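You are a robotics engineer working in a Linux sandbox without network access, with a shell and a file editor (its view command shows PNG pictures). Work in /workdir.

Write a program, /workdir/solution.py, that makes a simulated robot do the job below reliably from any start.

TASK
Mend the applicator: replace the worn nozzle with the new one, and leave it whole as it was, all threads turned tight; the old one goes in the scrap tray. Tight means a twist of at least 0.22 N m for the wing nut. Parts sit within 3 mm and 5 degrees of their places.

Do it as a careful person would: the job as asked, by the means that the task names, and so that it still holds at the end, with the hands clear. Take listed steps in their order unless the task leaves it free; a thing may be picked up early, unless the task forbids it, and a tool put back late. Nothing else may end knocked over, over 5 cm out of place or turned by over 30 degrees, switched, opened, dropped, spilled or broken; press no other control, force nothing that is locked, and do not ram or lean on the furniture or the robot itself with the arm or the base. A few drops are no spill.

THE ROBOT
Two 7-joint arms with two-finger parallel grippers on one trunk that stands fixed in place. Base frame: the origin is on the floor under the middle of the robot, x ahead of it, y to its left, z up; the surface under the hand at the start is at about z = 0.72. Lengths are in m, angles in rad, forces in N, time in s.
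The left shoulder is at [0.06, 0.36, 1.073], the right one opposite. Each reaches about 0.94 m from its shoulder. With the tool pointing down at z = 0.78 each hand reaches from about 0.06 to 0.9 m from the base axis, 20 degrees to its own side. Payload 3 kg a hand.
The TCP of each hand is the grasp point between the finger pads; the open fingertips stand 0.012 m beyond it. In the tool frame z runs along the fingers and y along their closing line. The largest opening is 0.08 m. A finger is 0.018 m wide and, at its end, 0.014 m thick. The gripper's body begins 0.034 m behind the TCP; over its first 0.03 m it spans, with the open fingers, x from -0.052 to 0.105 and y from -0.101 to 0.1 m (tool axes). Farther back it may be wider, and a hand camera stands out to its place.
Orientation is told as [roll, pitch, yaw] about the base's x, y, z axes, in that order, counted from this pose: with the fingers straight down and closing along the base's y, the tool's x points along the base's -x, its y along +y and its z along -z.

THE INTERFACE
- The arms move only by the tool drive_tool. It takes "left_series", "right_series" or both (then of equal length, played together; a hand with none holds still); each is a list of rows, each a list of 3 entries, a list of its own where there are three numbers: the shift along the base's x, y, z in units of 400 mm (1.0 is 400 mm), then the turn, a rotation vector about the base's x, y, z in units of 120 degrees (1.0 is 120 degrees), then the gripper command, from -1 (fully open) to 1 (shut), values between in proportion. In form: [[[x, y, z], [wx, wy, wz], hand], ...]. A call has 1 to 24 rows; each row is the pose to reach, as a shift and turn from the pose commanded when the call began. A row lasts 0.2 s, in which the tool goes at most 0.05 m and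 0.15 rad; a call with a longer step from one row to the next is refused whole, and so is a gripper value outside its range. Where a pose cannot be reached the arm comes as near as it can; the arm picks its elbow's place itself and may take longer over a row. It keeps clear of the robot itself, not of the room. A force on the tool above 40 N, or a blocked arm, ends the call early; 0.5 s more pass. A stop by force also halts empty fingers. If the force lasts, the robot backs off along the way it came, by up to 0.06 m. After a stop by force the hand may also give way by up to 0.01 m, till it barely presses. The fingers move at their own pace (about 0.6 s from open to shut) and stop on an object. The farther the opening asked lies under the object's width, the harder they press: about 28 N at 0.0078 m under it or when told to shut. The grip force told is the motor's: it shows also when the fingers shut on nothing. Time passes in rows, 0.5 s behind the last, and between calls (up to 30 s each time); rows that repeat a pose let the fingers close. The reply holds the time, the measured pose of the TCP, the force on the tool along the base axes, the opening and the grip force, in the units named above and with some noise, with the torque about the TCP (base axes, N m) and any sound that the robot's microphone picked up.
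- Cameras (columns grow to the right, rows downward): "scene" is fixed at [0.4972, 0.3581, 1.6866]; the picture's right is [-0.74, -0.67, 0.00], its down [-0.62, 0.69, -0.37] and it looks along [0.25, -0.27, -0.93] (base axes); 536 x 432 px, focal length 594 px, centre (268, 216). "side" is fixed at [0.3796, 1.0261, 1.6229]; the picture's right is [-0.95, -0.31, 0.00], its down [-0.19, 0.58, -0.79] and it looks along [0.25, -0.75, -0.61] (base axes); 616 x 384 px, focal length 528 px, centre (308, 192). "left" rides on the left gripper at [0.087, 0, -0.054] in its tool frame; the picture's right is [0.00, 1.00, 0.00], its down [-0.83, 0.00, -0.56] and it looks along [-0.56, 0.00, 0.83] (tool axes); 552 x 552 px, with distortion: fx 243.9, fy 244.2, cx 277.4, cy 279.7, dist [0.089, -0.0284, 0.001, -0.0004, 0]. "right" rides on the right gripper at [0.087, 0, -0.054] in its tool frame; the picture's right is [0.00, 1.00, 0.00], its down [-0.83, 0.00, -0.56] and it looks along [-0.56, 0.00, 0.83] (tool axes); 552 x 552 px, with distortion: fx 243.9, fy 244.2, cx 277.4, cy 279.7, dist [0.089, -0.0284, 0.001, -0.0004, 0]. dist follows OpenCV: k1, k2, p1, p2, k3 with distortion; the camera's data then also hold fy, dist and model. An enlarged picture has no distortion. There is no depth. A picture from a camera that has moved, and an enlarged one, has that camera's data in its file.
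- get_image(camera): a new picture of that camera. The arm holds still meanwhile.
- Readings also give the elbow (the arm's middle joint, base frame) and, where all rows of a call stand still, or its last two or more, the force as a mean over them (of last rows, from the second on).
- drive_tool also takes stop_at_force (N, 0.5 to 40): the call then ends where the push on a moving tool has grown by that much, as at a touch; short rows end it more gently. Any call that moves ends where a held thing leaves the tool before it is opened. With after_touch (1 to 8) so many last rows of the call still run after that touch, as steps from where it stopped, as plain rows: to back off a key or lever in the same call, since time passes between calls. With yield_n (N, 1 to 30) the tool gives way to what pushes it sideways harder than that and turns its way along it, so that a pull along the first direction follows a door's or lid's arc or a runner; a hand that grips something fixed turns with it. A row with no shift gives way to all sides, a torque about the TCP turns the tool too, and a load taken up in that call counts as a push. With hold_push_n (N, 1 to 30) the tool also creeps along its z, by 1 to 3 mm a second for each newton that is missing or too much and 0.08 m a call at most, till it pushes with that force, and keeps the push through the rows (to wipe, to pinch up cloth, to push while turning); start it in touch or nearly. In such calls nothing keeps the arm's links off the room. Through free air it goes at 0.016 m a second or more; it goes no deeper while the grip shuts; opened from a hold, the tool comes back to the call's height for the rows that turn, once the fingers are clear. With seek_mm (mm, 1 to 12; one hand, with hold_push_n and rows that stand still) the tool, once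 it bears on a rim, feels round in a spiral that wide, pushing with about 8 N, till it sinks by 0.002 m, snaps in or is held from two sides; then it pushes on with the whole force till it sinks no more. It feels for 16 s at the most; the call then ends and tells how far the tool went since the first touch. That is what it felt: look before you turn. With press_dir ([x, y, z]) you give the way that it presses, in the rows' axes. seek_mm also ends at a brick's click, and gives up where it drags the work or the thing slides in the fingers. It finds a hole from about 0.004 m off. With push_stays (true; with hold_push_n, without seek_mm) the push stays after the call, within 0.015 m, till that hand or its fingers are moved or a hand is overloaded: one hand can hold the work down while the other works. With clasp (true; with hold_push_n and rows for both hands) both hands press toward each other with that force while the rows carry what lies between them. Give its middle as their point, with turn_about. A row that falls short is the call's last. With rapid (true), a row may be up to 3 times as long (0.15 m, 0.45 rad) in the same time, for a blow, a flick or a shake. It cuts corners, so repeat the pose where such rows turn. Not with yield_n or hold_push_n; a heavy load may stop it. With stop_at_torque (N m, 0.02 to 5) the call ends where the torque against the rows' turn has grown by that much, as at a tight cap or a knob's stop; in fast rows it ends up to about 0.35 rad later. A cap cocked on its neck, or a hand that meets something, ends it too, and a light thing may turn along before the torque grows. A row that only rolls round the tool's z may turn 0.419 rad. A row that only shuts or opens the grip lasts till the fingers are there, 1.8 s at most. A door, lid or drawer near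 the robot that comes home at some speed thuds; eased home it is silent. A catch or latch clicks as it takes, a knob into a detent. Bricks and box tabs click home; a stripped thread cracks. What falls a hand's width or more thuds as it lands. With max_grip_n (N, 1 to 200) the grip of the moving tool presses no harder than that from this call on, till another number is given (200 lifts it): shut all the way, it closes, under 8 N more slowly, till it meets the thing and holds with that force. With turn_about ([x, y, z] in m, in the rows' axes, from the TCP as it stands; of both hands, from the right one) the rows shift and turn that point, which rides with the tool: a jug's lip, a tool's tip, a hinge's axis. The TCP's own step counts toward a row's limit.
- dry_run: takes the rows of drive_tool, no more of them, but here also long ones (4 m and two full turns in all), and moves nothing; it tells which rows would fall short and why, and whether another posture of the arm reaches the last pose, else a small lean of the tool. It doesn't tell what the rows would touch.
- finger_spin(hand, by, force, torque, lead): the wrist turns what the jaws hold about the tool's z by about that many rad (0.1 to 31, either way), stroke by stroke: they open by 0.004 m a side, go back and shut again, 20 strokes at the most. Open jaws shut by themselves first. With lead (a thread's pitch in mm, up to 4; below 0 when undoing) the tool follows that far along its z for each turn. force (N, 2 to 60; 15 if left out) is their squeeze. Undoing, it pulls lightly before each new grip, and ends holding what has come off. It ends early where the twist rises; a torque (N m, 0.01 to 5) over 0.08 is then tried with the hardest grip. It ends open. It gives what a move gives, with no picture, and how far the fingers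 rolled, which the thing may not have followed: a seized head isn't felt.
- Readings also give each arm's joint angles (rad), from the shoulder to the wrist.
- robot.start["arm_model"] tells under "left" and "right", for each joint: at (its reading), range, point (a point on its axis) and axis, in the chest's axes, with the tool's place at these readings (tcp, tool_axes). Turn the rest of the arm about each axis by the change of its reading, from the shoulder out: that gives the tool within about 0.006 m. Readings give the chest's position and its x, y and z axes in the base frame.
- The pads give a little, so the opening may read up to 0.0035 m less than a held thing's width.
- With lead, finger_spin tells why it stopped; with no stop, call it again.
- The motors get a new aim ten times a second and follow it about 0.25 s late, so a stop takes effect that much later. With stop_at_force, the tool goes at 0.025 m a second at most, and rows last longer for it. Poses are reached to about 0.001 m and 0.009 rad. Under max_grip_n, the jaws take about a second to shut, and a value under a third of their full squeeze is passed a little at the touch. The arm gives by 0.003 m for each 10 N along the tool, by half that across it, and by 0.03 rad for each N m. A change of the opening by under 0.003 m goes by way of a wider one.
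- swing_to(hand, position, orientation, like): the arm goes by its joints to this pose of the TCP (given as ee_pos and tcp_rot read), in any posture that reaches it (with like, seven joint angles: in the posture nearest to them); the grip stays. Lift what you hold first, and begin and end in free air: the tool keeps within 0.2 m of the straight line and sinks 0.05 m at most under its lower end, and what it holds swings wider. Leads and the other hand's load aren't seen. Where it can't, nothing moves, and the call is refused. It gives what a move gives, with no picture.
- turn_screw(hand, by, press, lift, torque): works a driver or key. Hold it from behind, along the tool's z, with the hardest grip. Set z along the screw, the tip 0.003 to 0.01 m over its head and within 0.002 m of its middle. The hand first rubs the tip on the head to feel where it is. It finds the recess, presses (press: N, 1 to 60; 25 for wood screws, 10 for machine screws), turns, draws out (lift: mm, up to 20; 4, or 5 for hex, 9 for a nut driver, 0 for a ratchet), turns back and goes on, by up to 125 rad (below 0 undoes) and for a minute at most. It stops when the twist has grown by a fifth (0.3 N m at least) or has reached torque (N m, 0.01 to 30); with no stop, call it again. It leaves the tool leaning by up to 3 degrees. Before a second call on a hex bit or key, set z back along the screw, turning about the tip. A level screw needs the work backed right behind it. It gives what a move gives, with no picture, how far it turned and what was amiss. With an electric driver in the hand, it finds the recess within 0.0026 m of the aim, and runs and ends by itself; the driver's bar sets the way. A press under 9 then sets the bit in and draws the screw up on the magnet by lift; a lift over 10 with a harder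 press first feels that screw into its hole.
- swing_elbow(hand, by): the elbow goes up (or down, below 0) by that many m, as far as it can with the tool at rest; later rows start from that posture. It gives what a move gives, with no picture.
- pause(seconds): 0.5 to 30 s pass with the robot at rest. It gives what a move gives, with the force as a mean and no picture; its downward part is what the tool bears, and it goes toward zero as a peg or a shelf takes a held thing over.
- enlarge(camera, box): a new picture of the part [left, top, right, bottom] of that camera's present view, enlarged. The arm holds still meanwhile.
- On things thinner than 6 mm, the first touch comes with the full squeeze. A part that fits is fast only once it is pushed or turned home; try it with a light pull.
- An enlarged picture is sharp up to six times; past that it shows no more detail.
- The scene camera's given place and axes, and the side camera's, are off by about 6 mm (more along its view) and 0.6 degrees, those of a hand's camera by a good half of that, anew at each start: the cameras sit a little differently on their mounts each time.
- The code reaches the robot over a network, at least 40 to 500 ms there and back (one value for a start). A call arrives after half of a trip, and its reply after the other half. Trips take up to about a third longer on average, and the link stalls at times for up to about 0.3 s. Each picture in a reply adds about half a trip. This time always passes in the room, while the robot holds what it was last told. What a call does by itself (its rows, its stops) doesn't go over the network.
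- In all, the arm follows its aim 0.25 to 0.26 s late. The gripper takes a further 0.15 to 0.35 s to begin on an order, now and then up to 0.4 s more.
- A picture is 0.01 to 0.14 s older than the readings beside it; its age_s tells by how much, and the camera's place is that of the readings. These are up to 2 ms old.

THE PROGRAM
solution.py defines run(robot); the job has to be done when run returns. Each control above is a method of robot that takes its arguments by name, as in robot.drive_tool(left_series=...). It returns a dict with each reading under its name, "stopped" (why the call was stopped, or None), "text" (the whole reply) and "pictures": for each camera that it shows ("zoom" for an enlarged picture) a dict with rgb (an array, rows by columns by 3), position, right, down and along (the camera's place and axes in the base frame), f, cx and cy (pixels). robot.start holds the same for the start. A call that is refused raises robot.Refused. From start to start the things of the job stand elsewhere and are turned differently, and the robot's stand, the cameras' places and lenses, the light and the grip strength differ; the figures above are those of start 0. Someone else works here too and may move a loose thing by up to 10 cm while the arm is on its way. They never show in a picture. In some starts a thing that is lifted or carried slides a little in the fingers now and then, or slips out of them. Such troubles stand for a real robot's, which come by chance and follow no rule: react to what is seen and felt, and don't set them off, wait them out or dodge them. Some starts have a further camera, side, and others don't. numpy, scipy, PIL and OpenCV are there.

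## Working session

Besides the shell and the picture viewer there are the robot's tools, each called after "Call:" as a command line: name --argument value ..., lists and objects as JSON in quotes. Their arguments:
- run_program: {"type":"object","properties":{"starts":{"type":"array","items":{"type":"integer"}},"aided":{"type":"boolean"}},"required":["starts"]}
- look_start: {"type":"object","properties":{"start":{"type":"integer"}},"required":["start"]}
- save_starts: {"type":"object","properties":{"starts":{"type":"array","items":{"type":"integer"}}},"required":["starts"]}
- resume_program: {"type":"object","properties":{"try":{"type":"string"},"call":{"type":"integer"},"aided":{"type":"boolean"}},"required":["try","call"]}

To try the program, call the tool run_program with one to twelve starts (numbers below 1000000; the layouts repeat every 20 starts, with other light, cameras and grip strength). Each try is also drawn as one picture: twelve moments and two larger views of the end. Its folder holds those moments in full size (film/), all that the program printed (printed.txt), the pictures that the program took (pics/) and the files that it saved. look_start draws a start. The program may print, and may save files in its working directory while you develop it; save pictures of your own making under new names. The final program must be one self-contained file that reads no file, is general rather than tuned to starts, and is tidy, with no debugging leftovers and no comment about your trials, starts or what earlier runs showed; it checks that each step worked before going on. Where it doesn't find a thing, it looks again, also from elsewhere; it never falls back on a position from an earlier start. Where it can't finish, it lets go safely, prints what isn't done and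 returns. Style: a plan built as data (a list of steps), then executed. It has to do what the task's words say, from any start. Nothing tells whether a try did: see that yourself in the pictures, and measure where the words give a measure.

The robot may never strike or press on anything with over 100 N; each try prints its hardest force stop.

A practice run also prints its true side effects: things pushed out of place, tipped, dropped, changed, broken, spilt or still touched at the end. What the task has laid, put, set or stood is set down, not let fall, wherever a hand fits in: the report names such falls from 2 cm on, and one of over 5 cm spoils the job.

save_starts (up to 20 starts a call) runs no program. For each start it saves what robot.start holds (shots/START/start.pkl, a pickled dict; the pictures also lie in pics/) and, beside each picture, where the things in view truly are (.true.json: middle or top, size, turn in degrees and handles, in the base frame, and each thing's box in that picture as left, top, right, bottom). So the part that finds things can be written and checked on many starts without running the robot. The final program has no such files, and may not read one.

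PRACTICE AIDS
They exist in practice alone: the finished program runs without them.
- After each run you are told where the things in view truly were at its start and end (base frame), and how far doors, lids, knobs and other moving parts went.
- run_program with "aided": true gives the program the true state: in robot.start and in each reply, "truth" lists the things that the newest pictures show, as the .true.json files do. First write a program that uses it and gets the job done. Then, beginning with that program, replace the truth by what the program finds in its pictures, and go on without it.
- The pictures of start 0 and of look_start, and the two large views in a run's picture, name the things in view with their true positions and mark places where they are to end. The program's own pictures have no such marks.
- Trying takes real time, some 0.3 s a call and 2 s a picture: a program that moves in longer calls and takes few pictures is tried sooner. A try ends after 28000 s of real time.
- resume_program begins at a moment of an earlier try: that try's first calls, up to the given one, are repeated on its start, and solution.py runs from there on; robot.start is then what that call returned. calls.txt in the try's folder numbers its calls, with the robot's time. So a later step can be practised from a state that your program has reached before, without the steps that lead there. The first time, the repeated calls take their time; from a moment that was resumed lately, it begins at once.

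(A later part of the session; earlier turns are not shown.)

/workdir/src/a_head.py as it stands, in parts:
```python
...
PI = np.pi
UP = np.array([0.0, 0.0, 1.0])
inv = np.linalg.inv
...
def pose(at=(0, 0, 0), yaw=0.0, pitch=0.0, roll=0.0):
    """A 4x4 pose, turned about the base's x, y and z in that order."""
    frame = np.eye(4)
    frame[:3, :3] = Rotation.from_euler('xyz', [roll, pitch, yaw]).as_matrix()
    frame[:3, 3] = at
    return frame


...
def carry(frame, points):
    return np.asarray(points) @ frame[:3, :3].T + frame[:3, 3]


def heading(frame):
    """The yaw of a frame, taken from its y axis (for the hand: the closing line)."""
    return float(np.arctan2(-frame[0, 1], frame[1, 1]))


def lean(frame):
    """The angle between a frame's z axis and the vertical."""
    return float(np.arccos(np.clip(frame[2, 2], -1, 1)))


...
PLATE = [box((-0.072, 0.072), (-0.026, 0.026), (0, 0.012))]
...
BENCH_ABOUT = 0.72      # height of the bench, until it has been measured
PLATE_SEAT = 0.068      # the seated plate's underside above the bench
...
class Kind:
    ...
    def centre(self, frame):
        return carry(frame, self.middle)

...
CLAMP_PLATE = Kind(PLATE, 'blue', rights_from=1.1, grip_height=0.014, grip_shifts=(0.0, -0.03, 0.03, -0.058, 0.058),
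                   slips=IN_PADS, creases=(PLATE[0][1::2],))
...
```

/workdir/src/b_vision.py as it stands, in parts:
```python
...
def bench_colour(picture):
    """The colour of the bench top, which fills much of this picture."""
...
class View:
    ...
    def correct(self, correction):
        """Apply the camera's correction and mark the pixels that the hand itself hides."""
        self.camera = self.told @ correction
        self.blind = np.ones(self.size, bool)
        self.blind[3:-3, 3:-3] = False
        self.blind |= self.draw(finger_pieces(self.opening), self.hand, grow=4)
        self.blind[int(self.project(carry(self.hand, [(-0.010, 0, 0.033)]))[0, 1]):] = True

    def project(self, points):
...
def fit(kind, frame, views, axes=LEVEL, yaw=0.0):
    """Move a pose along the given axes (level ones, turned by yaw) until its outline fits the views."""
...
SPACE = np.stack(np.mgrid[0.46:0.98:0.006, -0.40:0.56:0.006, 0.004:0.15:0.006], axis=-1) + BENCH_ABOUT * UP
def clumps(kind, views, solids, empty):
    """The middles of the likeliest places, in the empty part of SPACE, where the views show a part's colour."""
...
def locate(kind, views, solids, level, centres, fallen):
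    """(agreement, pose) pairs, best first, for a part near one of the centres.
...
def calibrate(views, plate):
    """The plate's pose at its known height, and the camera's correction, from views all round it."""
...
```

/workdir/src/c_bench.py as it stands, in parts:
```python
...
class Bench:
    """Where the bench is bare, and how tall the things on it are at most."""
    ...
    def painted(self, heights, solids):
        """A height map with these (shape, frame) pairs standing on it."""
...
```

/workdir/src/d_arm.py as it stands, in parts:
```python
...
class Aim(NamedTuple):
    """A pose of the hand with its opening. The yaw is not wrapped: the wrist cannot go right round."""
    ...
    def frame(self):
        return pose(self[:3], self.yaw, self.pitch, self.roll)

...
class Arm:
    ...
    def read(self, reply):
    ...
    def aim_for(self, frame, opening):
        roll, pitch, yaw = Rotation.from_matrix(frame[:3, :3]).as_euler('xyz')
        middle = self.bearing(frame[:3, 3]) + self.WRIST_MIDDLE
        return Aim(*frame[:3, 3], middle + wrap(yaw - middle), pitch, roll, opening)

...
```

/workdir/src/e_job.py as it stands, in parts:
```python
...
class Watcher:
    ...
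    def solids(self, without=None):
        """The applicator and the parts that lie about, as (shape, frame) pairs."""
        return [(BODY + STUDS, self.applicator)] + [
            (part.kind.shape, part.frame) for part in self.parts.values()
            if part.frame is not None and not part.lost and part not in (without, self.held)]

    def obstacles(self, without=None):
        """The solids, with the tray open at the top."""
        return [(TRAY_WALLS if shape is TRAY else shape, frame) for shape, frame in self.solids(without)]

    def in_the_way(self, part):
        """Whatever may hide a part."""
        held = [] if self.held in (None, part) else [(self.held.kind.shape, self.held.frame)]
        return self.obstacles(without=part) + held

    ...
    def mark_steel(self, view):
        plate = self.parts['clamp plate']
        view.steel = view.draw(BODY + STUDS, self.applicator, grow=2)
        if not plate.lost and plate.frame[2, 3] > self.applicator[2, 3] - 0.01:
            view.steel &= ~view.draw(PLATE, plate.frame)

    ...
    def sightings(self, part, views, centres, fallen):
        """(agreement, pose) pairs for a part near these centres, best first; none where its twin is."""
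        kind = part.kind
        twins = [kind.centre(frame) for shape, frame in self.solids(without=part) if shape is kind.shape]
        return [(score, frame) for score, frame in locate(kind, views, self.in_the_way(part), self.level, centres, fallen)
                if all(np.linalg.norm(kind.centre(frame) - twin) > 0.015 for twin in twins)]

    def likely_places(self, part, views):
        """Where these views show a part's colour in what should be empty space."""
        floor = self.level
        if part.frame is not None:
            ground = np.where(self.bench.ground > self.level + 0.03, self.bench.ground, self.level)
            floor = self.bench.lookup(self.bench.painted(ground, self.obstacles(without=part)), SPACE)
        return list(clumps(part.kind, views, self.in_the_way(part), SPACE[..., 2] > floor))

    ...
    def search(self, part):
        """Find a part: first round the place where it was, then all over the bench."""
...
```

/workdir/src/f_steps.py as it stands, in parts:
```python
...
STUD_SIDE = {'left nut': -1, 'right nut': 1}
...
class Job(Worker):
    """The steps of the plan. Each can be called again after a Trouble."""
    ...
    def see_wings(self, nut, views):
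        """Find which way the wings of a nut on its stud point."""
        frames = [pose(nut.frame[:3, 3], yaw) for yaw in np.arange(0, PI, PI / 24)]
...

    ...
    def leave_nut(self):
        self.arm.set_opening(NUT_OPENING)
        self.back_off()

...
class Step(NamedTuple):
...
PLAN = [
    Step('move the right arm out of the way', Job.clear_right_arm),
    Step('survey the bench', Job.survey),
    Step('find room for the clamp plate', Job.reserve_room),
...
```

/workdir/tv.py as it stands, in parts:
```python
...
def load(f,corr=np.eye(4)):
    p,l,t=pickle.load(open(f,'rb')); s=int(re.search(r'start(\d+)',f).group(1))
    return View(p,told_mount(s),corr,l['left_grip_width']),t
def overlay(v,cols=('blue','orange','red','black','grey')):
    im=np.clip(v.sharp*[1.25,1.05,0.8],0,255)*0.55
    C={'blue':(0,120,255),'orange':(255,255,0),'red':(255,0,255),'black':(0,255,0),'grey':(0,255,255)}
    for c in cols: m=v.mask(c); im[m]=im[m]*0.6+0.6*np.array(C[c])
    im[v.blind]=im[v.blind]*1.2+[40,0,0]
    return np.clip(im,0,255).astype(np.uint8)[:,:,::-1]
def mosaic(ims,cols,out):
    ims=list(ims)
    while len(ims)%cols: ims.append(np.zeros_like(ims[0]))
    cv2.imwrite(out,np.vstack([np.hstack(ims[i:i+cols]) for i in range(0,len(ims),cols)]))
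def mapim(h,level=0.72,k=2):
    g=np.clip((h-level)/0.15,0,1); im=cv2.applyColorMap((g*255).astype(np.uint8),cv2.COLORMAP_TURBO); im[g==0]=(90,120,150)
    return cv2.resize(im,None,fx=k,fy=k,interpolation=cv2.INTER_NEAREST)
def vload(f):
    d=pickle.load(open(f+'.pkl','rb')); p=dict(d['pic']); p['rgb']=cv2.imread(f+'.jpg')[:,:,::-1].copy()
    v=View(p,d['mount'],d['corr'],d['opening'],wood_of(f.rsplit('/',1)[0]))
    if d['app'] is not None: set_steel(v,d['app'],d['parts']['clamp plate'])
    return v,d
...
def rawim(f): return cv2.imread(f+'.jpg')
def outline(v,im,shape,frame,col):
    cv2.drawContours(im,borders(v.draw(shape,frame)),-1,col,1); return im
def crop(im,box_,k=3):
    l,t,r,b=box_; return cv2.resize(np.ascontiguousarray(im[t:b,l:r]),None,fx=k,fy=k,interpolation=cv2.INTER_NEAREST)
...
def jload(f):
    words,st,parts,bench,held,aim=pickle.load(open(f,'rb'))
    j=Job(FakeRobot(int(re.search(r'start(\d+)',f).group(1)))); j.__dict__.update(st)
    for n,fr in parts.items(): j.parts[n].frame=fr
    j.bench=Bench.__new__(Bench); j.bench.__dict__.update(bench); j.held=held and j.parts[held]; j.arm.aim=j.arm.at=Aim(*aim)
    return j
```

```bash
        if part.lost or apart(planned, part.frame) > 0.006:
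            return
        if part.kind.period < PI and usual:
            part.frame = shifted(planned, part.frame[:3, 3] - planned[:3, 3])
        goal = self.arm.aim_for(part.frame @ grip.frame, grip.opening)
        self.arm.move(goal.raised(HOVER))
        part.lost = True
        self.descend(goal)
        self.arm.set_opening(0.0)
        width = self.arm.at.opening
        if abs(width - grip.width) > 0.005 if usual else width < 0.004:
            self.bumps += [] if usual else [goal.frame]
            raise Trouble(f'the fingers did not close on the {part.name} as they should')
        part.frame, part.lost = shifted(self.arm.at.frame @ inv(grip.frame), UP * (goal.z - self.arm.at.z)), False
        if usual and not unseen:
            part.frame = seen_in_hand(part.kind, part.frame, self.look(), ALONG_PADS)
        self.hold(part, inv(part.frame) @ self.arm.at.frame, usual)
        self.lift(0.03)

    def hold(self, part, grip, firm):
        self.held, self.grip, self.width, self.firm = part, grip, self.arm.at.opening, firm
        self.check_hold()

    def lift(self, height):
        """Draw the held part straight up; if it is caught, let it down again."""
        start, part = self.arm.aim, self.held
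        caught = self.arm.move(start.raised(height), step=0.005, stop_at_force=12)
        self.check_hold()
        if caught:
            self.arm.lower(start.z)
            self.release()
            part.lost = True
            self.bumps.append(start.frame)
            raise Trouble(f'the {part.name} does not come up')

    def check_grip(self):
        """See whether the held part has slid between the pads, and to where."""
        part = self.held
        if self.firm and part.kind.slips:
            view = self.look()
            part.frame = seen_in_hand(part.kind, view.hand @ inv(self.grip), view, part.kind.slips)
            self.grip = inv(part.frame) @ view.hand

    def aim_to_put(self, frame):
        return self.arm.aim_for(frame @ self.grip, 0.0)

    def release(self):
        self.held = None
        self.arm.set_opening(min(self.arm.at.opening + 0.017, 0.08))

    def back_off(self):
        self.arm.move(self.arm.aim.raised(HOVER), step=0.02, hold=1)

    def set_down(self, place):
        """Put the held part down at this pose, let go and look at it."""
        part, slack = self.held, 0.012 if self.firm else 0.022
        self.travel(self.aim_to_put(place).raised(slack + 0.013))
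        self.check_grip()
        goal = self.aim_to_put(place)
        self.arm.move(goal.raised(slack + 0.004))
        touched = self.arm.lower(goal.z - slack)
        self.check_hold()
        if not touched or self.arm.at.z > goal.z + slack + 0.001:
            self.bumps.append(goal.frame)
            raise Trouble(f'the {part.name} found no footing where it was to stand')
        self.release()
        part.frame = part.kind.settled(part.frame, part.kind.bottom(place))
        self.back_off()
        if not (self.firm and self.confirm(part, [self.look()])) and not self.examine(part):
            self.search(part)

    def push_home(self, seat, entry, slack):
        """Lower the held part on to its seat, which it enters this much higher, and let go."""
        part = self.held
        for _ in range(3):
            self.travel(self.aim_to_put(seat).raised(entry + 0.010))
            self.check_grip()
            goal = self.aim_to_put(seat)
            self.arm.move(goal.raised(entry + 0.005), hold=1)
            self.arm.lower(goal.z - 0.004)
            self.check_hold()
            if part.frame[2, 3] > seat[2, 3] + slack:
                self.arm.move(self.arm.aim, hold=2, hold_push_n=6, seek_mm=5, press_dir=[0, 0, -1])
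                self.check_hold()
            if abs(part.frame[2, 3] - seat[2, 3]) < slack and apart(part.frame, seat) < 0.006:
                self.release()
                return
            self.lift(goal.z + entry + 0.010 - self.arm.aim.z)
        self.firm = False
        raise Trouble(f'the {part.name} does not go into its place')
EOF
python - <<'EOF'
import os; os.chdir('/workdir')
from ed import *
span(C,"    def room(self, heights, frames, points):","min(1)\n",'''    def room(self, heights, frames, points, wrists):
        """For each frame, the least height above the map of its points and of the wrist that goes with it."""
        placed = np.concatenate([points @ frames[:, :3, :3].transpose(0, 2, 1) + frames[:, None, :3, 3],
                                 WRIST + wrists[:, None]], axis=1)
        return (placed[..., 2] - self.lookup(heights, placed)).''')
sub(C,"""

def hand_points(opening):""","""WRIST = np.vstack([turned((-0.06, 0.035), (-0.025, 0.065))[::2], -0.07 * UP])


def hand_points(opening):""")
# steps
span(F,"            nothing = [np.zeros(view.size, bool) for view in views]\n            plate, score","        raise Trouble('the applicator is nowhere","""            centres = clumps(CLAMP_PLATE, views, (), np.abs(SPACE[..., 2] - BENCH_ABOUT - PLATE_SEAT - 0.006) < 0.015)
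            for score, plate in locate(CLAMP_PLATE, views, (), BENCH_ABOUT + PLATE_SEAT, centres, False):
                if score > 0.42:
                    return views, pose(plate[:3, 3], wrap(heading(plate) + PI / 2, PI) - PI / 2)
""")
span(F,"        self.note_seats()\n        self.parts['clamp plate']","    def note_seats","""        self.note_seats()
        self.parts['clamp plate'].frame = plate
        self.parts['worn nozzle'].frame = self.seats['nozzle']
        for view in views:
            self.mark_steel(view)
        for name in STUD_SIDE:
            self.parts[name].frame = self.seats[name]
            self.see_wings(self.parts[name], close)
        if not self.confirm(self.parts['clamp plate'], close):
            raise Trouble('what was taken for the applicator does not look like it')
        self.map_bench(views)

    def map_bench(self, views):
        loose = [self.parts['new nozzle'], self.parts['scrap tray']]
        for part in loose:
            part.frame = None
            found = self.sightings(part, views, self.likely_places(part, views), False)
            part.frame = found[0][1] if found and found[0][0] > SURE else None
        self.bench = Bench(views, self.level, self.solids())
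        for part in loose:
            if part.frame is None:
                self.search(part)
                self.bench = Bench(views, self.level, self.solids())

""")
sub(F,"""        nothing = [np.zeros(view.size, bool) for view in views]
        frames = [pose(nut.frame[:3, 3], yaw) for yaw in np.arange(0, PI, PI / 24)]
        nut.frame = max(frames, key=lambda frame: agreement(WING_NUT, frame, views, nothing))
""","""        frames = [pose(nut.frame[:3, 3], yaw) for yaw in np.arange(0, PI, PI / 24)]
        nut.frame = max(frames, key=lambda frame: agreement(WING_NUT, frame, views))
""")
sub(F,"NUT_OPENING = 0.034\n","HUB_WIDTH, NUT_OPENING = 0.017, 0.034\n")
sub(F,"""        self.thread = {}                            # radians from each nut's seat to its thread's end
""","""        self.thread = dict.fromkeys(STUD_SIDE, 0.0)  # radians from each nut's seat to its thread's end
""")
sub(F,"""    def stroke_ends(self, nut):
        \"\"\"The hand's yaws between which it turns a nut.\"\"\"
        high = self.arm.bearing(nut.frame[:3, 3]) + 1.7
""","""    def find_nut(self, name):
        \"\"\"The nut of this name. If it has been lost, look for it and note whether it is on its stud.\"\"\"
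        nut, seat = self.parts[name], self.seats[name]
        if nut.lost:
            self.search(nut)
            if (apart(nut.frame, seat) < 0.004 and lean(nut.frame) < 0.25
                    and 0 < nut.frame[2, 3] - seat[2, 3] + 0.004 < STUD_TOP - NUT_SEAT + 0.003):
                self.on_stud.add(name)
            else:
                self.on_stud.discard(name)
        return nut

    def stroke_ends(self, nut):
        \"\"\"The hand's yaws between which it turns a nut.\"\"\"
        high = self.arm.bearing(self.seats[nut.name][:3, 3]) + 1.7
""")
sub(F,"""        if abs(arm.at.opening - WING_NUT.width) > 0.004:
            raise""","""        if abs(arm.at.opening - HUB_WIDTH) > 0.004:
            nut.lost = True
            raise""")
span(F,"    def unscrew(self, name):","    def leave_nut",'''    def unscrew(self, name):
        """Turn a nut until it lifts off its stud."""
        nut = self.find_nut(name)
        low, high = self.stroke_ends(nut)
        while name in self.on_stud:
            if self.undone[name] > 24 * PI:
                raise Trouble(f'the {name} does not come off')
            self.grip_nut(nut, low - 0.4 + (heading(nut.frame) - low + 0.4) % PI)
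            self.turn_nut(nut, high, turn=0.4)
            self.feel_stud(name)
            if self.thread_holds():
                self.thread[name] = self.undone[name] + PI
                continue
            self.undone[name] = self.thread[name]
            self.on_stud.remove(name)
            self.hold(nut, pose(UP * WING_NUT.grip_height), True)
            if self.arm.move(self.arm.aim.raised(0.014), step=0.003, stop_at_force=7) and self.arm.force[2] < -2:
                self.held = None
                self.on_stud.add(name)
                self.thread[name] += PI
                self.arm.move(self.nut_aim(nut, high).but(opening=0.0))
            self.check_hold()

    def remove_nut(self, name):
        self.unscrew(name)
        self.put_aside(name)

    def put_on_stud(self, name):
        """Stand a nut on its stud and turn it until a pull shows that the thread has caught."""
        nut = self.find_nut(name)
        low, high = self.stroke_ends(nut)
        if name not in self.on_stud:
            start = self.seats[name][:3, 3] + UP * self.thread[name] * THREAD_LEAD
            places = [(pose(start, high + spin), 0.0) for spin in WING_NUT.spins]
            self.take(nut, places)
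            seat = min(places, key=lambda place: abs(self.aim_to_put(place[0]).yaw - high))[0]
            self.push_home(seat, self.applicator[2, 3] + STUD_TOP - start[2], 0.0035)
            self.on_stud.add(name)
        for _ in range(3):
            self.undone[name] = self.thread[name]
            for _ in range(2):
                self.grip_nut(nut, high + 0.4 - (high + 0.4 - heading(nut.frame)) % PI)
                self.arm.move(self.arm.aim.raised(-0.001))
                self.turn_nut(nut, low, turn=0.3)
            self.arm.move(self.arm.aim.raised(0.001))
            if self.thread_holds():
                return
            self.arm.lower(self.arm.aim.z - 0.006)
        self.on_stud.remove(name)
        raise Trouble(f'the thread of the {name} does not catch')

''')
sub(F,"""        nut = self.parts[name]
        low, high = self.stroke_ends(nut)
        while self.undone[name] > PI + 0.3:""","""        nut = self.threaded_nut(name)
        low, high = self.stroke_ends(nut)
        while self.undone[name] > PI + 0.3:""")
sub(F,"        arm, nut = self.arm, self.parts[name]\n","        arm, nut = self.arm, self.threaded_nut(name)\n")
sub(F,"    def leave_nut(self):",'''    def threaded_nut(self, name):
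        nut = self.find_nut(name)
        if name not in self.on_stud:
            self.put_on_stud(name)
        return nut

    def leave_nut(self):''')
span(F,"        place = self.best_place(plate","        self.reserved","        place = self.best_move(plate, usual_grips(CLAMP_PLATE), self.free_places(plate))[2]\n")
span(F,"    def scrap_worn_nozzle","    def inspect",'''    def in_tray(self, part):
        x, y, z = carry(inv(self.parts['scrap tray'].frame), part.kind.centre(part.frame))
        return max(abs(x), abs(y)) < 0.052 and z < 0.04

    def scrap_worn_nozzle(self):
        worn, tray = self.parts['worn nozzle'], self.parts['scrap tray']
        self.take(worn, self.tray_places(), unseen=apart(worn.frame, self.applicator) < 0.003)
        for _ in range(4):
            if tray.lost:
                self.search(tray)
            planned = tray.frame
            self.travel(self.aim_to_put(self.choose_place(self.tray_places())).raised(0.045))
            tray.lost = not self.confirm(tray, [self.look()])
            if not tray.lost and apart(planned, tray.frame) < 0.01:
                break
        else:
            raise Trouble('the scrap tray does not stay where it was seen')
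        self.set_down(self.choose_place(self.tray_places()))
        if not self.in_tray(worn):
            raise Trouble('the worn nozzle is not in the tray')

    def fit_part(self, name, seat, places, entry):
        """Fetch a part, push it home and see that it sits there."""
        part = self.parts[name]
        self.take(part, places)
        self.push_home(self.choose_place(places), entry, 0.004)
        part.frame = pose(seat[:3, 3], heading(part.frame))
        self.back_off()
        if not self.confirm(part, [self.look()]) or apart(part.frame, seat) > 0.003:
            part.lost = True
            raise Trouble(f'the {name} does not sit in its place')

    def fit_new_nozzle(self):
        seat = self.seats['nozzle']
        self.fit_part('new nozzle', seat, [(seat @ pose(yaw=spin), 0.0) for spin in NEW_NOZZLE.spins],
                      BODY_TOP - NOZZLE_SEAT)

    def fit_plate(self):
        seat = self.seats['clamp plate']
        self.fit_part('clamp plate', seat, [(seat, 0.0), (seat @ pose(yaw=PI), 3.0)], NOZZLE_SEAT + 0.061)

''')
span(F,"    def inspect(self):","        for name, seat in [('clamp",'''    def inspect(self):
        """Measure from all sides how the parts sit."""
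        views = self.views_round(self.applicator[:2, 3], 0.165)
''')
sub(F,"    # Coming away.\n",'''    def look_into_tray(self):
        """See that the worn nozzle is still in the tray; if not, put it there again."""
        worn, tray = self.parts['worn nozzle'], self.parts['scrap tray']
        if not self.held:
            views = self.views_round(tray.frame[:2, 3], 0.15)
            for part in (tray, worn):
                if part.lost or not self.confirm(part, views):
                    self.search(part)
        if self.held or not self.in_tray(worn):
            self.scrap_worn_nozzle()

    # Coming away.
''')
span(F,"        if self.held and arm.at.opening < 0.5","    def let_go",'''        if mishap := self.review_hold():
            print(mishap)
        if not self.held:
            arm.set_opening(float(np.clip(arm.at.opening + 0.017, NUT_OPENING, 0.08)))
        arm.move(arm.within_reach(arm.aim.raised(0.04)), step=0.005, stop_at_force=15)
        self.check_hold()

''')
sub(F,"self.set_down(self.choose_place(self.free_places(self.held)))","self.set_down(self.choose_place(self.better_places(self.held)))")
sub(F,"self.arm.lower(self.bench.level, step=0.004)","self.arm.lower(self.level, step=0.004)")
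sub(F,"self.arm.move(self.arm.aim.but(z=max(self.arm.aim.z, z - 0.05)), Aim(x, y, z))","self.arm.move(self.arm.within_reach(self.arm.aim.but(z=max(self.arm.aim.z, z - 0.05))), Aim(x, y, z))")
span(F,"    args: tuple = ()","def run(robot)",'''    args: tuple = ()
    after_drop: tuple = ()      # steps that set things right again if a part is lost in this one


PLATE_ASIDE = Step('put the clamp plate aside', Job.put_aside, ('clamp plate',))
FIT_NOZZLE = Step('fit the new nozzle', Job.fit_new_nozzle)
PLAN = [
    Step('move the right arm out of the way', Job.clear_right_arm),
    Step('survey the bench', Job.survey),
    Step('find room for the clamp plate', Job.reserve_room),
    Step('unscrew the left nut and put it aside', Job.remove_nut, ('left nut',)),
    Step('unscrew the right nut and put it aside', Job.remove_nut, ('right nut',)),
    PLATE_ASIDE,
    Step('put the worn nozzle in the scrap tray', Job.scrap_worn_nozzle),
    FIT_NOZZLE,
    Step('fit the clamp plate', Job.fit_plate, after_drop=(PLATE_ASIDE, FIT_NOZZLE)),
    Step('start the left nut on its stud', Job.put_on_stud, ('left nut',)),
    Step('run the left nut down', Job.run_down, ('left nut',)),
    Step('start the right nut on its stud', Job.put_on_stud, ('right nut',)),
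    Step('run the right nut down', Job.run_down, ('right nut',)),
    Step('tighten the right nut', Job.tighten, ('right nut',)),
    Step('tighten the left nut', Job.tighten, ('left nut',)),
    Step('try the right nut again', Job.tighten, ('right nut',)),
    Step('inspect the applicator', Job.inspect),
    Step('look into the scrap tray', Job.look_into_tray),
]
ATTEMPTS = 7


def carry_out(job, step):
    """Whether the step could be done within a few attempts."""
    for attempt in range(ATTEMPTS):
        try:
            if attempt:
                job.recover()
            if attempt and any(part.lost for part in job.parts.values()):
                if not all(carry_out(job, repair) for repair in step.after_drop):
                    return False
            step.action(job, *step.args)
            return True
        except Trouble as trouble:
            print(f'{step.words}: {trouble}')
    return False


''')
EOF
./build.sh; grep -n "press_dir" -r src_v1 exp* | head; grep "seek_mm" runs/017*/log.txt | cut -c1-400 | head -5
```

```text
1620 solution.py
runs/017_start2/log.txt:[171 412s]   drive 3 {'hold_push_n': 6, 'seek_mm': 5} [0.7365, 0.25, 0.8063] [-0.007, -0.07, -0.766] F [-17.2, 4.6, 10.3] T 0.04 w 0.0308 ['the left tool went since the first touch: [0.0021, -0.0016, -0.0017]']
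runs/017_start3/log.txt:[184 410s]   drive 3 {'hold_push_n': 6, 'seek_mm': 5} [0.734, 0.199, 0.8029] [0.002, -0.004, -1.569] F [2.0, 0.7, -1.6] T -0.01 w 0.0516 ['the left tool went since the first touch: [-0.0018, -0.0012, 0.0]', 'stopped in row 3 (left hand): it sank and bears again, or is held from two sides; the commanded pose is now the measured one']
runs/017_start3/log.txt:[199 433s]   drive 3 {'hold_push_n': 6, 'seek_mm': 5} [0.735, 0.2564, 0.8266] [0.001, 0.002, 1.524] F [-0.1, 0.4, 0.1] T 0.0 w 0.0171 ['the left tool went since the first touch: [0.0007, 0.0011, -0.0063]', 'stopped in row 3 (left hand): it sank and bears again, or is held from two sides; the commanded pose is now the measured one']
runs/017_start4/log.txt:[170 400s]   drive 3 {'hold_push_n': 6, 'seek_mm': 5} [0.735, 0.1988, 0.8068] [0.004, -0.047, -0.749] F [-1.5, 0.3, 6.8] T 0.02 w 0.0314 ['the left tool went since the first touch: [-0.0003, -0.0012, -0.0011]']
runs/017_start4/log.txt:[205 458s]   drive 3 {'hold_push_n': 6, 'seek_mm': 5} [0.7352, 0.2558, 0.8259] [0.0, -0.002, 1.166] F [-0.3, -0.3, 0.5] T 0.01 w 0.0171 ['the left tool went since the first touch: [0.0007, 0.0014, -0.0062]', 'stopped in row 3 (left hand): it sank and bears again, or is held from two sides; the commanded pose is now the measured one']
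```

```bash
cd /workdir && cat > src/z_dev.py <<'EOF'


# ======== development logging ========
import pickle as _pk, time as _time
_plain_run = run
NAMES={'left nut':'wing nut','right nut':'wing nut'}
SKIP=()
RESUME=None
EXPERIMENT=None
STOP_AFTER=None
DROPS=None      # function(spy, rows) -> row index at which to let go, or None
KEEP=('correction','applicator','seats','undone','thread','on_stud','mount','grip','bumps','reserved','wood','width','firm')
class Spy:
    def __init__(s, r):
        s.r=r; s.start=r.start; s.Refused=r.Refused; s.n=0; s.truth=r.start.get('truth'); s.t=0; s.log=open('log.txt','w'); s.np=0; s.last={}; s.step=''
    def say(s,*a): print(f'[{s.n} {s.t:.0f}s]',*a,file=s.log,flush=True)
    def get_image(s,**k):
        s.n+=1; r=s.r.get_image(**k); s.truth=r.get('truth',s.truth); s.np+=1
        p=dict(r['pictures'][k['camera']]); 
        cv2.imwrite(f'v{s.n:03d}.jpg',p['rgb'][:,:,::-1],[1,95]); del p['rgb']
        j=s.job
        _pk.dump(dict(pic=p,truth=s.truth,mount=j.mount,corr=j.correction,opening=j.arm.at.opening,app=j.applicator,parts={n:q.frame for n,q in j.parts.items()},lost=[n for n,q in j.parts.items() if q.lost],held=j.held and j.held.name,grip=j.grip),open(f'v{s.n:03d}.pkl','wb'))
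        s.say('picture'); return r
    def drive_tool(s,**k):
        at=DROPS(s,k) if DROPS and s.job.held and 'left_series' in k else None
        if at is not None:
            rows=k['left_series']; s.say('INJECT DROP',s.job.held.name,at,len(rows))
            for r in rows[at:at+3]: r[2]=float(max(1-(s.job.width+0.022)/0.04,-1))
            k['left_series']=(rows+[[rows[-1][0],rows[-1][1],1.0]]*4)[:24]
        s.n+=1; r=s.r.drive_tool(**k); s.truth=r.get('truth',s.truth); s.t=r['time_s']
        s.watch()
        extra=[x[:150] for x in r['text'].split('\n') if not x.startswith(('left','right','chest','time_s','stops so'))]
        s.say('  drive',len(k.get('left_series',[])),{a:b for a,b in k.items() if 'series' not in a} or '',r['left_ee_pos'],r['left_tcp_rot'],'F',r['left_wrist_force'],'T',r['left_wrist_torque'][2],'w',r['left_grip_width'],extra or '')
        return r
    def watch(s):
        j=s.job; held=j.held and NAMES.get(j.held.name,j.held.name)
        for t in s.truth or []:
            n=t['name']; c=np.array(t.get('centre',t.get('top')))
            if n=='wing nut': continue
            if n in s.last and n!=held and np.linalg.norm(c-s.last[n])>0.004: s.say('MOVED',n,s.last[n],'->',c,t.get('yaw'),t.get('tilt'))
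            s.last[n]=c
    def err(s,part):
        if part is None or part.frame is None: return ''
        c=carry(part.frame,part.kind.middle); out=f'{part.name} at {np.round(c,4)} yaw {np.degrees(heading(part.frame)):.1f} lean {np.degrees(lean(part.frame)):.1f}'
        T=[t for t in s.truth or [] if t['name']==NAMES.get(part.name,part.name)]
        if T:
            t=min(T,key=lambda t:np.linalg.norm(t['centre']-c))
            out+=f" | err {np.round((c-t['centre'])*1000,1)} true yaw {t['yaw']} tilt {t['tilt']}"
        return out
def _wrap(cls,name,spy):
    f=getattr(cls,name)
    def g(self,*a,**k):
        part=next((x for x in a if isinstance(x,Part)),None) or self.held; t0=_time.process_time()
        try: r=f(self,*a,**k)
        except Trouble as t: spy.say(name,'TROUBLE',t); raise
        if name=='sightings': spy.say(name,part.name,f'{_time.process_time()-t0:.1f}s',[(round(float(s),2),np.round(part.kind.centre(fr),3).tolist(),round(np.degrees(lean(fr)))) for s,fr in r[:5]]); return r
        if name=='best_move':
            if r[1] is None: spy.say(name,'none'); return r
            h0=part.frame@r[1].frame; h1=r[2]@r[1].frame; d=lambda h: np.round(np.degrees(self.arm.aim_for(h,0)[3:6])).tolist()
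            spy.say(name,part.name,f'{_time.process_time()-t0:.1f}s cost {r[0]:.1f} w {r[1].width:.3f}',np.round(h0[:3,3],3),d(h0),'->',np.round(h1[:3,3],3),d(h1),'tilt',round(np.degrees(lean(r[2])))); return r
        spy.say(name,r if isinstance(r,(bool,np.bool_)) else '',spy.err(part),f'agree {spy.ag:.2f}' if name in('confirm',) else '', 'inhand '+str(np.round(inv(self.grip)[:3,3]*1000,1)) if name in('check_grip','take') and self.held else '', np.round(self.seats[part.name][:2,3],4) if name=='turn_nut' else '')
        return r
    setattr(cls,name,g)
def run(robot):
    global agreement
    spy=Spy(robot); spy.ag=spy.sc=0; globals()['SPY']=spy
    if RESUME:
        import re as _re
        base=_pk.load(open('/workdir/shots/%d/start.pkl'%(int(_re.search(r'start(\d+)',RESUME).group(1))%20),'rb'))
        spy.start={**base,**robot.start,'pictures':base['pictures']}
        spy.n=int(_re.search(r'state(\d+)',RESUME).group(1))
    for n in ('confirm','examine','search','sightings','best_move','take','check_grip','release','see_wings','turn_nut','check_hold'): _wrap(Job,n,spy)
    ag=agreement
    def agreement(*a): spy.ag=ag(*a); return spy.ag
    init=Job.__init__
    def init2(self,r):
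        init(self,r); spy.job=self
        if RESUME:
            words,st,parts,bench,held,aim=_pk.load(open('/workdir/runs/'+RESUME+'.pkl','rb'))
            src=st.pop('src',RESUME.split('/')[0]); spy.src=src
            for n in st.pop('lost',[]): self.parts[n].lost=True
            self.thread.update(st.pop('thread'))
            self.__dict__.update(st)
            if self.wood is None: self.wood=bench_colour({'rgb':cv2.imread(f'/workdir/runs/{src}/v003.jpg')[:,:,::-1]})
            for n,fr in parts.items(): self.parts[n].frame=fr
            self.bench=Bench.__new__(Bench); self.bench.__dict__.update(bench); self.held=held and self.parts[held]; self.arm.aim=Aim(*aim)
            self.arm.read(r.start)
            if self.held and not self.width: self.width,self.firm=self.arm.at.opening,True
            words=words.replace('put the left nut aside','unscrew the left nut and put it aside').replace('put the right nut aside','unscrew the right nut and put it aside')
            ws=[s.words for s in PLAN]
            if EXPERIMENT is None: del PLAN[:ws.index(words)+1]
    Job.__init__=init2
    global carry_out
    co=carry_out
    def carry_out(job,step):
        spy.say('=====',step.words); spy.step=step.words; r=co(job,step)
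        st={k:v for k,v in job.__dict__.items() if k in KEEP}; st['lost']=[n for n,p in job.parts.items() if p.lost]
        if RESUME: st['src']=spy.src
        _pk.dump((step.words,st,{n:p.frame for n,p in job.parts.items()},job.bench and job.bench.__dict__,job.held and job.held.name,tuple(job.arm.aim)),open(f'state{spy.n:03d}.pkl','wb'))
        return r
    import builtins
    globals()['print']=lambda *a,**k: None if str(a[0]).startswith('done:') else builtins.print(*a,**k)
    if EXPERIMENT:
        job=Job(spy); EXPERIMENT(job); return
    for i,s in enumerate(PLAN):
        if SKIP and s.words.startswith(SKIP): PLAN[i]=Step(s.words,(lambda job,*a: job.leave_nut()) if s.words.startswith('run the') else (lambda job,*a: None))
    if STOP_AFTER: del PLAN[[s.words for s in PLAN].index(STOP_AFTER)+1:]
    _plain_run(spy)
EOF
cat exp/skip.py
cat > t7.py <<'EOF'
# offline survey + confirm scores
exec(open('tv.py').read())
import os
def tr(d,n): return [t for t in d['truth'] if t['name']==n]
for run in sys.argv[1:]:
    R='runs/'+run; fs=sorted(f[:-4] for f in glob.glob(R+'/v*.jpg'))
    VD=[vload(f) for f in fs if pickle.load(open(f+'.pkl','rb'))['app'] is None]
    views=[v for v,d in VD]
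    t0=time.time()
    centres=list(clumps(CLAMP_PLATE, views[:3], (), np.abs(SPACE[..., 2] - BENCH_ABOUT - PLATE_SEAT - 0.006) < 0.015))
    res=locate(CLAMP_PLATE, views[:3], (), BENCH_ABOUT + PLATE_SEAT, centres, False)
    out=f'{run} n={len(views)} plate {[round(s,2) for s,f in res]} {np.round(res[0][1][:2,3],3)} {np.degrees(heading(res[0][1])):.0f} {time.time()-t0:.1f}s'
    st=sorted(glob.glob(R+'/state*.pkl'))[1]; j=jload(st); old={n:p.frame for n,p in j.parts.items()}; oldg=j.bench.ground
    app,corr=calibrate(views,j.applicator)
    out+=f' app {np.round((app[:2,3]-tr(VD[-1][1],"clamp plate")[0]["centre"][:2])*1000,1)}'
    j.applicator,j.correction=app,corr
    for v in views: v.correct(corr); j.mark_steel(v)
    for n in STUD_SIDE: j.see_wings(j.parts[n],views[5:9]); out+=f' {np.degrees(heading(j.parts[n].frame)):.0f}'
    out+=f' true {[t["yaw"] for t in tr(VD[-1][1],"wing nut")]}'
    out+=f' conf {agreement(CLAMP_PLATE,app,views[5:9],j.in_the_way(j.parts["clamp plate"])):.2f}'
    for n in ('new nozzle','scrap tray'): j.parts[n].frame=None
    for n in ('new nozzle','scrap tray'):
        p=j.parts[n]; t0=time.time(); f=j.sightings(p,views,j.likely_places(p,views),False)
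        p.frame=f[0][1]; out+=f' | {n} {[round(s,2) for s,_ in f]} d {np.round((p.frame[:2,3]-old[n][:2,3])*1000,1)} {time.time()-t0:.1f}s'
    b=Bench(views,j.level,j.solids()); cv2.imwrite(f'view/map_{run}.png',np.hstack([mapim(oldg,k=1),mapim(b.painted(b.ground,j.obstacles()),k=1)]))
    print(out,flush=True)
EOF
python t7.py 015_start1 015_start10 015_start11 015_start15 015_start16 015_start8 $(cd runs; ls -d 017*)
```

```text
SKIP=('run the','tighten','try the','inspect')
015_start1 n=11 plate [np.float64(0.58), np.float64(0.4), np.float64(0.4)] [0.721 0.25 ] 90 1.0s app [-0.1 -1.1] 90 90 true [-90.0, -90.0] conf 0.96 | new nozzle [np.float64(0.9), np.float64(0.31), np.float64(0.29)] d [-0.1  0. ] 6.5s | scrap tray [np.float64(0.93), np.float64(0.86), np.float64(0.0)] d [ 0.3 -0.1] 3.5s
015_start10 n=11 plate [np.float64(0.57), np.float64(0.29), np.float64(0.21)] [0.72  0.202] 90 0.9s app [ 0.5 -0.4] 90 90 true [-90.0, -90.0] conf 0.95 | new nozzle [np.float64(0.95), np.float64(0.95), np.float64(0.22)] d [ 0.1 -0.4] 5.5s | scrap tray [np.float64(0.94), np.float64(0.86), np.float64(0.86)] d [-0.2 -0.1] 3.1s
015_start11 n=11 plate [np.float64(0.58), np.float64(0.34), np.float64(0.34)] [0.726 0.152] 90 1.2s app [-0.  -0.6] 90 90 true [-90.0, -90.0] conf 0.95 | new nozzle [np.float64(0.95), np.float64(0.18), np.float64(0.0)] d [ 0.1 -0.1] 5.0s | scrap tray [np.float64(0.97), np.float64(0.9), np.float64(0.07)] d [ 0.2 -0.1] 3.1s
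015_start15 n=11 plate [np.float64(0.57), np.float64(0.3), np.float64(0.23)] [0.72  0.156] 90 1.1s app [-0.4  1.1] 90 90 true [-90.0, -90.0] conf 0.95 | new nozzle [np.float64(0.86), np.float64(0.22), np.float64(0.2)] d [ 0.1 -0.1] 4.7s | scrap tray [np.float64(0.95), np.float64(0.89), np.float64(0.05)] d [ 0.2 -0.2] 3.1s
015_start16 n=11 plate [np.float64(0.57), np.float64(0.29), np.float64(0.29)] [0.72  0.203] 90 0.8s app [0.1 0.6] 90 90 true [-90.0, -90.0] conf 0.96 | new nozzle [np.float64(0.94), np.float64(0.21), np.float64(0.17)] d [0.1 0.3] 5.1s | scrap tray [np.float64(0.93), np.float64(0.89), np.float64(0.0)] d [ 0.4 -1.5] 2.8s
015_start8 n=11 plate [np.float64(0.57), np.float64(0.38), np.float64(0.2)] [0.724 0.203] 90 1.0s app [0.9 0.5] 90 90 true [-90.0, -90.0] conf 0.94 | new nozzle [np.float64(0.95), np.float64(0.95), np.float64(0.21)] d [-0.2  0.5] 5.7s | scrap tray [np.float64(0.93), np.float64(0.93), np.float64(0.88)] d [ 0.6 -0.3] 3.5s
017_start12 n=11 plate [np.float64(0.56), np.float64(0.31), np.float64(0.19)] [0.719 0.199] 90 0.8s app [-0.1  0.7] 90 90 true [-90.0, -90.0] conf 0.94 | new nozzle [np.float64(0.9), np.float64(0.24), np.float64(0.18)] d [0. 0.] 4.8s | scrap tray [np.float64(0.93), np.float64(0.89), np.float64(0.87)] d [-0.2 -0. ] 2.9s
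017_start14 n=11 plate [np.float64(0.55), np.float64(0.35), np.float64(0.2)] [0.72  0.194] 90 1.1s app [-0.4  0.9] 90 90 true [-90.0, -90.0] conf 0.95 | new nozzle [np.float64(0.94), np.float64(0.24), np.float64(0.18)] d [0.  0.4] 5.2s | scrap tray [np.float64(0.92), np.float64(0.85), np.float64(0.01)] d [ 0.1 -0.3] 2.5s
017_start17 n=11 plate [np.float64(0.55), np.float64(0.32), np.float64(0.32)] [0.718 0.192] 90 1.0s app [-0.  -0.4] 90 90 true [-90.0, -90.0] conf 0.94 | new nozzle [np.float64(0.93), np.float64(0.23), np.float64(0.17)] d [0.2 0.1] 5.2s | scrap tray [np.float64(0.93), np.float64(0.89), np.float64(0.88)] d [-0.3 -0.1] 3.9s
017_start18 n=11 plate [np.float64(0.57), np.float64(0.37), np.float64(0.26)] [0.722 0.201] 89 1.0s app [-0.5  0.4] 90 90 true [-90.0, -90.0] conf 0.95 | new nozzle [np.float64(0.92), np.float64(0.25), np.float64(0.19)] d [0.1 0.1] 4.9s | scrap tray [np.float64(0.93), np.float64(0.87), np.float64(0.86)] d [0.1 0.2] 3.1s
017_start19 n=11 plate [np.float64(0.58), np.float64(0.35), np.float64(0.19)] [0.72  0.201] 90 0.8s app [0.1 0. ] 90 90 true [-90.0, -90.0] conf 0.95 | new nozzle [np.float64(0.95), np.float64(0.19), np.float64(0.04)] d [-0.1  0.2] 4.4s | scrap tray [np.float64(0.94), np.float64(0.88), np.float64(0.0)] d [ 0.  -0.3] 2.3s
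017_start2 n=11 plate [np.float64(0.57), np.float64(0.34), np.float64(0.18)] [0.726 0.252] 90 0.9s app [0.4 0.4] 90 90 true [-90.0, -90.0] conf 0.94 | new nozzle [np.float64(0.93), np.float64(0.27), np.float64(0.21)] d [ 0. -0.] 5.0s | scrap tray [np.float64(0.94), np.float64(0.87), np.float64(0.0)] d [ 0.  -0.8] 2.3s
017_start3 n=11 plate [np.float64(0.57), np.float64(0.33), np.float64(0.19)] [0.723 0.198] 90 0.8s app [-0.2 -0.2] 90 90 true [-90.0, -90.0] conf 0.94 | new nozzle [np.float64(0.93), np.float64(0.22), np.float64(0.18)] d [0.2 0. ] 4.9s | scrap tray [np.float64(0.93), np.float64(0.88), np.float64(0.87)] d [0.1 0. ] 3.4s
017_start4 n=11 plate [np.float64(0.57), np.float64(0.28), np.float64(0.2)] [0.73 0.2 ] 90 1.1s app [0.7 0.3] 90 90 true [-90.0, -90.0] conf 0.95 | new nozzle [np.float64(0.88), np.float64(0.22), np.float64(0.18)] d [ 0.  -0.1] 4.0s | scrap tray [np.float64(0.94), np.float64(0.89), np.float64(0.88)] d [-0.2 -0.3] 2.4s
017_start5 n=11 plate [np.float64(0.58), np.float64(0.33), np.float64(0.27)] [0.725 0.203] 90 0.9s app [0.4 0.5] 90 90 true [-90.0, -90.0] conf 0.95 | new nozzle [np.float64(0.94), np.float64(0.24), np.float64(0.19)] d [0.1 0.3] 5.0s | scrap tray [np.float64(0.94), np.float64(0.89), np.float64(0.0)] d [ 0.  -0.2] 2.7s
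017_start6 n=11 plate [np.float64(0.57), np.float64(0.32), np.float64(0.21)] [0.727 0.154] 90 1.0s app [-0.4  0.6] 90 90 true [-90.0, -90.0] conf 0.95 | new nozzle [np.float64(0.88), np.float64(0.16), np.float64(0.01)] d [-0.  -0.1] 4.1s | scrap tray [np.float64(0.93), np.float64(0.88), np.float64(0.01)] d [ 0.8 -1.2] 3.1s
017_start7 n=11 plate [np.float64(0.57), np.float64(0.29), np.float64(0.19)] [0.725 0.152] 90 1.2s app [0.5 0.3] 90 90 true [-90.0, -90.0] conf 0.95 | new nozzle [np.float64(0.91), np.float64(0.2), np.float64(0.16)] d [ 0.1 -0.1] 4.4s | scrap tray [np.float64(0.96), np.float64(0.91), np.float64(0.05)] d [ 0.2 -0. ] 3.4s
017_start9 n=11 plate [np.float64(0.55), np.float64(0.26), np.float64(0.19)] [0.722 0.198] 90 1.1s app [-0.1 -0.8] 90 90 true [-90.0, -90.0] conf 0.95 | new nozzle [np.float64(0.95), np.float64(0.23), np.float64(0.18)] d [ 0.3 -0.1] 5.1s | scrap tray [np.float64(0.93), np.float64(0.86), np.float64(0.0)] d [0.1 0.2] 2.6s
```

```bash
cd /workdir && for r in 017_start17 017_start12 015_start1; do grep drive runs/$r/log.txt | sed -n '7p;11p' | cut -c1-100; done
cat > t8.py <<'EOF'
exec(open('tv.py').read())
for run in sys.argv[1:]:
    R='runs/'+run; fs=sorted(f[:-4] for f in glob.glob(R+'/v*.jpg'))[:9]
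    VD=[vload(f) for f in fs]; views=[v for v,d in VD]
    T=np.array([t for t in VD[-1][1]['truth'] if t['name']=='clamp plate'][0]['centre'][:2])
    centres=list(clumps(CLAMP_PLATE, views[:3], (), np.abs(SPACE[..., 2] - BENCH_ABOUT - PLATE_SEAT - 0.006) < 0.015))
    res=locate(CLAMP_PLATE, views[:3], (), BENCH_ABOUT + PLATE_SEAT, centres, False)
    p=res[0][1]; q=fit(CLAMP_PLATE,p,views[:5]); c=calibrate(views[:9],p)[0]; c2=calibrate(views[:9],q)[0]
    print(run,*[np.round((x[:2]-T)*1000,1) for x in (centres[0],p[:2,3],q[:2,3],c[:2,3],c2[:2,3])])
EOF
python t8.py 015_start1 015_start10 015_start11 015_start15 015_start16 015_start8 $(cd runs; ls -d 017*)
```

```text
[12 23s]   drive 5  [0.7188, 0.1902, 0.8821] [0.0, 0.0, -1.573] F [0.6, 0.1, -0.6] T 0.0 w 0.0802 
[20 39s]   drive 2  [0.7343, 0.1981, 0.8716] [0.004, -0.002, 1.403] F [-0.3, -0.2, 0.7] T -0.02 w 0.
[12 22s]   drive 5  [0.7185, 0.1991, 0.8833] [0.0, 0.002, -1.571] F [1.2, -0.3, -0.9] T 0.02 w 0.079
[20 39s]   drive 2  [0.7338, 0.1993, 0.8703] [0.0, -0.002, 1.401] F [0.2, -0.2, 0.5] T -0.01 w 0.000
[12 19s]   drive 5  [0.7189, 0.2503, 0.8817] [0.0, 0.002, -1.571] F [-0.4, 0.0, 0.0] T -0.01 w 0.08 
[20 32s]   drive 2  [0.7337, 0.2492, 0.8725] [0.0, 0.0, 1.399] F [-1.0, -0.6, 0.6] T 0.03 w 0.0 
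015_start1 [-16.7  -7.7] [-14.2  -0.3] [-14.3   1.2] [-0.4 -2.2] [-0.4 -2.1]
015_start10 [-16.7   2. ] [-14.9   2. ] [-14.6   3.9] [ 0.3 -0.9] [ 0.3 -0.9]
015_start11 [-12.3   2.8] [-8.9  2. ] [2.5 2.8] [-0.2 -1.2] [-0.  -0.8]
015_start15 [-17.5   5.3] [-14.9   5.8] [-13.4   5.8] [-0.7 -0.1] [-0.7 -0.2]
015_start16 [-17.5   2.3] [-15.    3.2] [-14.1   4.3] [-0.2 -1.1] [-0.2 -1.1]
015_start8 [-12.5   3. ] [-10.9   3.2] [-11.   -1.2] [ 0.2 -1.3] [ 0.2 -1.3]
017_start12 [-18.5  -1.3] [-15.8  -0.8] [-16.1   2.8] [-0.3 -0.3] [-0.1 -0.2]
017_start14 [-16.7  -4.3] [-15.3  -5.9] [-2.8  0.5] [-0.7 -0.5] [-0.3  0.8]
017_start17 [-17.4  -5. ] [-17.1  -8.2] [-4.9 -1. ] [-0.6 -2.5] [-0.  -0.5]
017_start18 [-15.7   2.3] [-13.3   0.9] [-14.2   1.4] [-0.9 -1.1] [-0.8 -1. ]
017_start19 [-17.9  -0.7] [-14.7   1. ] [-9.7  5.9] [-0.2 -1.9] [ 0.2 -0.1]
017_start2 [-11.6  -6.2] [-9.3  1.6] [2.4 0.6] [-0.  -0.9] [0.3 0.3]
017_start3 [-15.   -3.7] [-12.4  -1.9] [-0.6  1.8] [ 0.4 -1.6] [ 0.7 -0.2]
017_start4 [-7.7 -0. ] [-5.5  0.3] [ 2.6 -4.6] [0.7 0.3] [0.7 0.2]
017_start5 [-13.2   2. ] [-10.    3.1] [1.  1.7] [-0.1 -0.7] [0.3 0.4]
017_start6 [-10.3   3.2] [-7.9  3.7] [ 1.9 -0.2] [-0.6 -0.2] [-0.4  0.4]
017_start7 [-11.5   2.2] [-9.8  2.2] [ 0.  -2.3] [0.4 0.2] [0.5 0.3]
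017_start9 [-16.5  -3.9] [-13.2  -2.3] [-1.5  0.8] [-0.3 -2.2] [-0.1 -1. ]
```

```bash
cd /workdir && sed -i 's/res=locate(CLAMP_PLATE,/res=locate(replace(CLAMP_PLATE,creases=()),/; s/print(run,/print(run,round(res[0][0],2),/' t8.py && python t8.py 015_start1 015_start10 015_start11 015_start15 015_start16 015_start8 $(cd runs; ls -d 017*)
python - <<'EOF'
exec(open('tv.py').read())
ims=[]
for run in ('017_start17','017_start12','015_start10'):
    R='runs/'+run; fs=sorted(f[:-4] for f in glob.glob(R+'/v*.jpg'))[:3]
    v,d=vload(fs[1]); t=[t for t in d['truth'] if t['name']=='clamp plate'][0]; fr=pose(np.array(t['centre'])-0.006*UP,-PI/2)
    c=v.project([t['centre']])[0].astype(int); bx=(c[0]-90,c[1]-60,c[0]+90,c[1]+60)
    b=np.ascontiguousarray(overlay(v,('blue',))); outline(v,b,PLATE,fr,(255,255,255))
    ims+=[crop(rawim(fs[1]),bx,3),crop(b,bx,3)]
mosaic(ims,2,'m.png')
EOF
```

```text
015_start1 0.64 [-16.7  -7.7] [-4.7 -0.4] [0.9 1.3] [-0.  -1.1] [-0.  -1.1]
015_start10 0.62 [-16.7   2. ] [-5.8  2.1] [4.4 3.9] [ 0.6 -0.5] [ 0.5 -0.5]
015_start11 0.65 [-12.3   2.8] [0.6 3.7] [2.8 2.8] [-0.  -0.8] [-0.  -0.8]
015_start15 0.64 [-17.5   5.3] [-5.6  5.8] [4.1 5.9] [-0.4  0.9] [-0.5  1. ]
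015_start16 0.63 [-17.5   2.3] [-5.9  2.7] [3.5 4.4] [0.1 0.5] [0.1 0.5]
015_start8 0.64 [-12.5   3. ] [-1.5  3.1] [-0.2 -1.2] [0.9 0.6] [0.9 0.6]
017_start12 0.62 [-18.5  -1.3] [-6.9 -1.5] [-1.7  4.9] [0.  0.6] [0.  0.7]
017_start14 0.61 [-16.7  -4.3] [-6.3 -6.2] [-2.8  0.5] [-0.4  0.8] [-0.3  0.8]
017_start17 0.61 [-17.4  -5. ] [-8.4 -8.4] [-4.9 -1. ] [-0.  -0.4] [-0.  -0.5]
017_start18 0.63 [-15.7   2.3] [-4.   0.9] [-0.4  1.3] [-0.5  0.3] [-0.5  0.3]
017_start19 0.65 [-17.9  -0.7] [-5.7  0.7] [1.7 5.9] [ 0.2 -0.1] [ 0.1 -0.1]
017_start2 0.63 [-11.6  -6.2] [0.2 2. ] [2.6 0.6] [0.3 0.3] [0.3 0.3]
017_start3 0.63 [-15.   -3.7] [-3.1 -2. ] [-0.6  1.8] [ 0.7 -0.2] [ 0.7 -0.2]
017_start4 0.65 [-7.7 -0. ] [4.2 0.1] [ 2.6 -4.6] [0.7 0.2] [0.7 0.2]
017_start5 0.65 [-13.2   2. ] [-0.6  3. ] [1.  1.7] [0.3 0.4] [0.3 0.4]
017_start6 0.64 [-10.3   3.2] [1.8 3.3] [ 1.9 -0.2] [-0.4  0.4] [-0.4  0.4]
017_start7 0.63 [-11.5   2.2] [-0.6  0.8] [ 0.  -2.3] [0.5 0.3] [0.5 0.3]
017_start9 0.62 [-16.5  -3.9] [-4.  -2.3] [-1.5  0.8] [-0.1 -1. ] [-0.1 -1. ]
```

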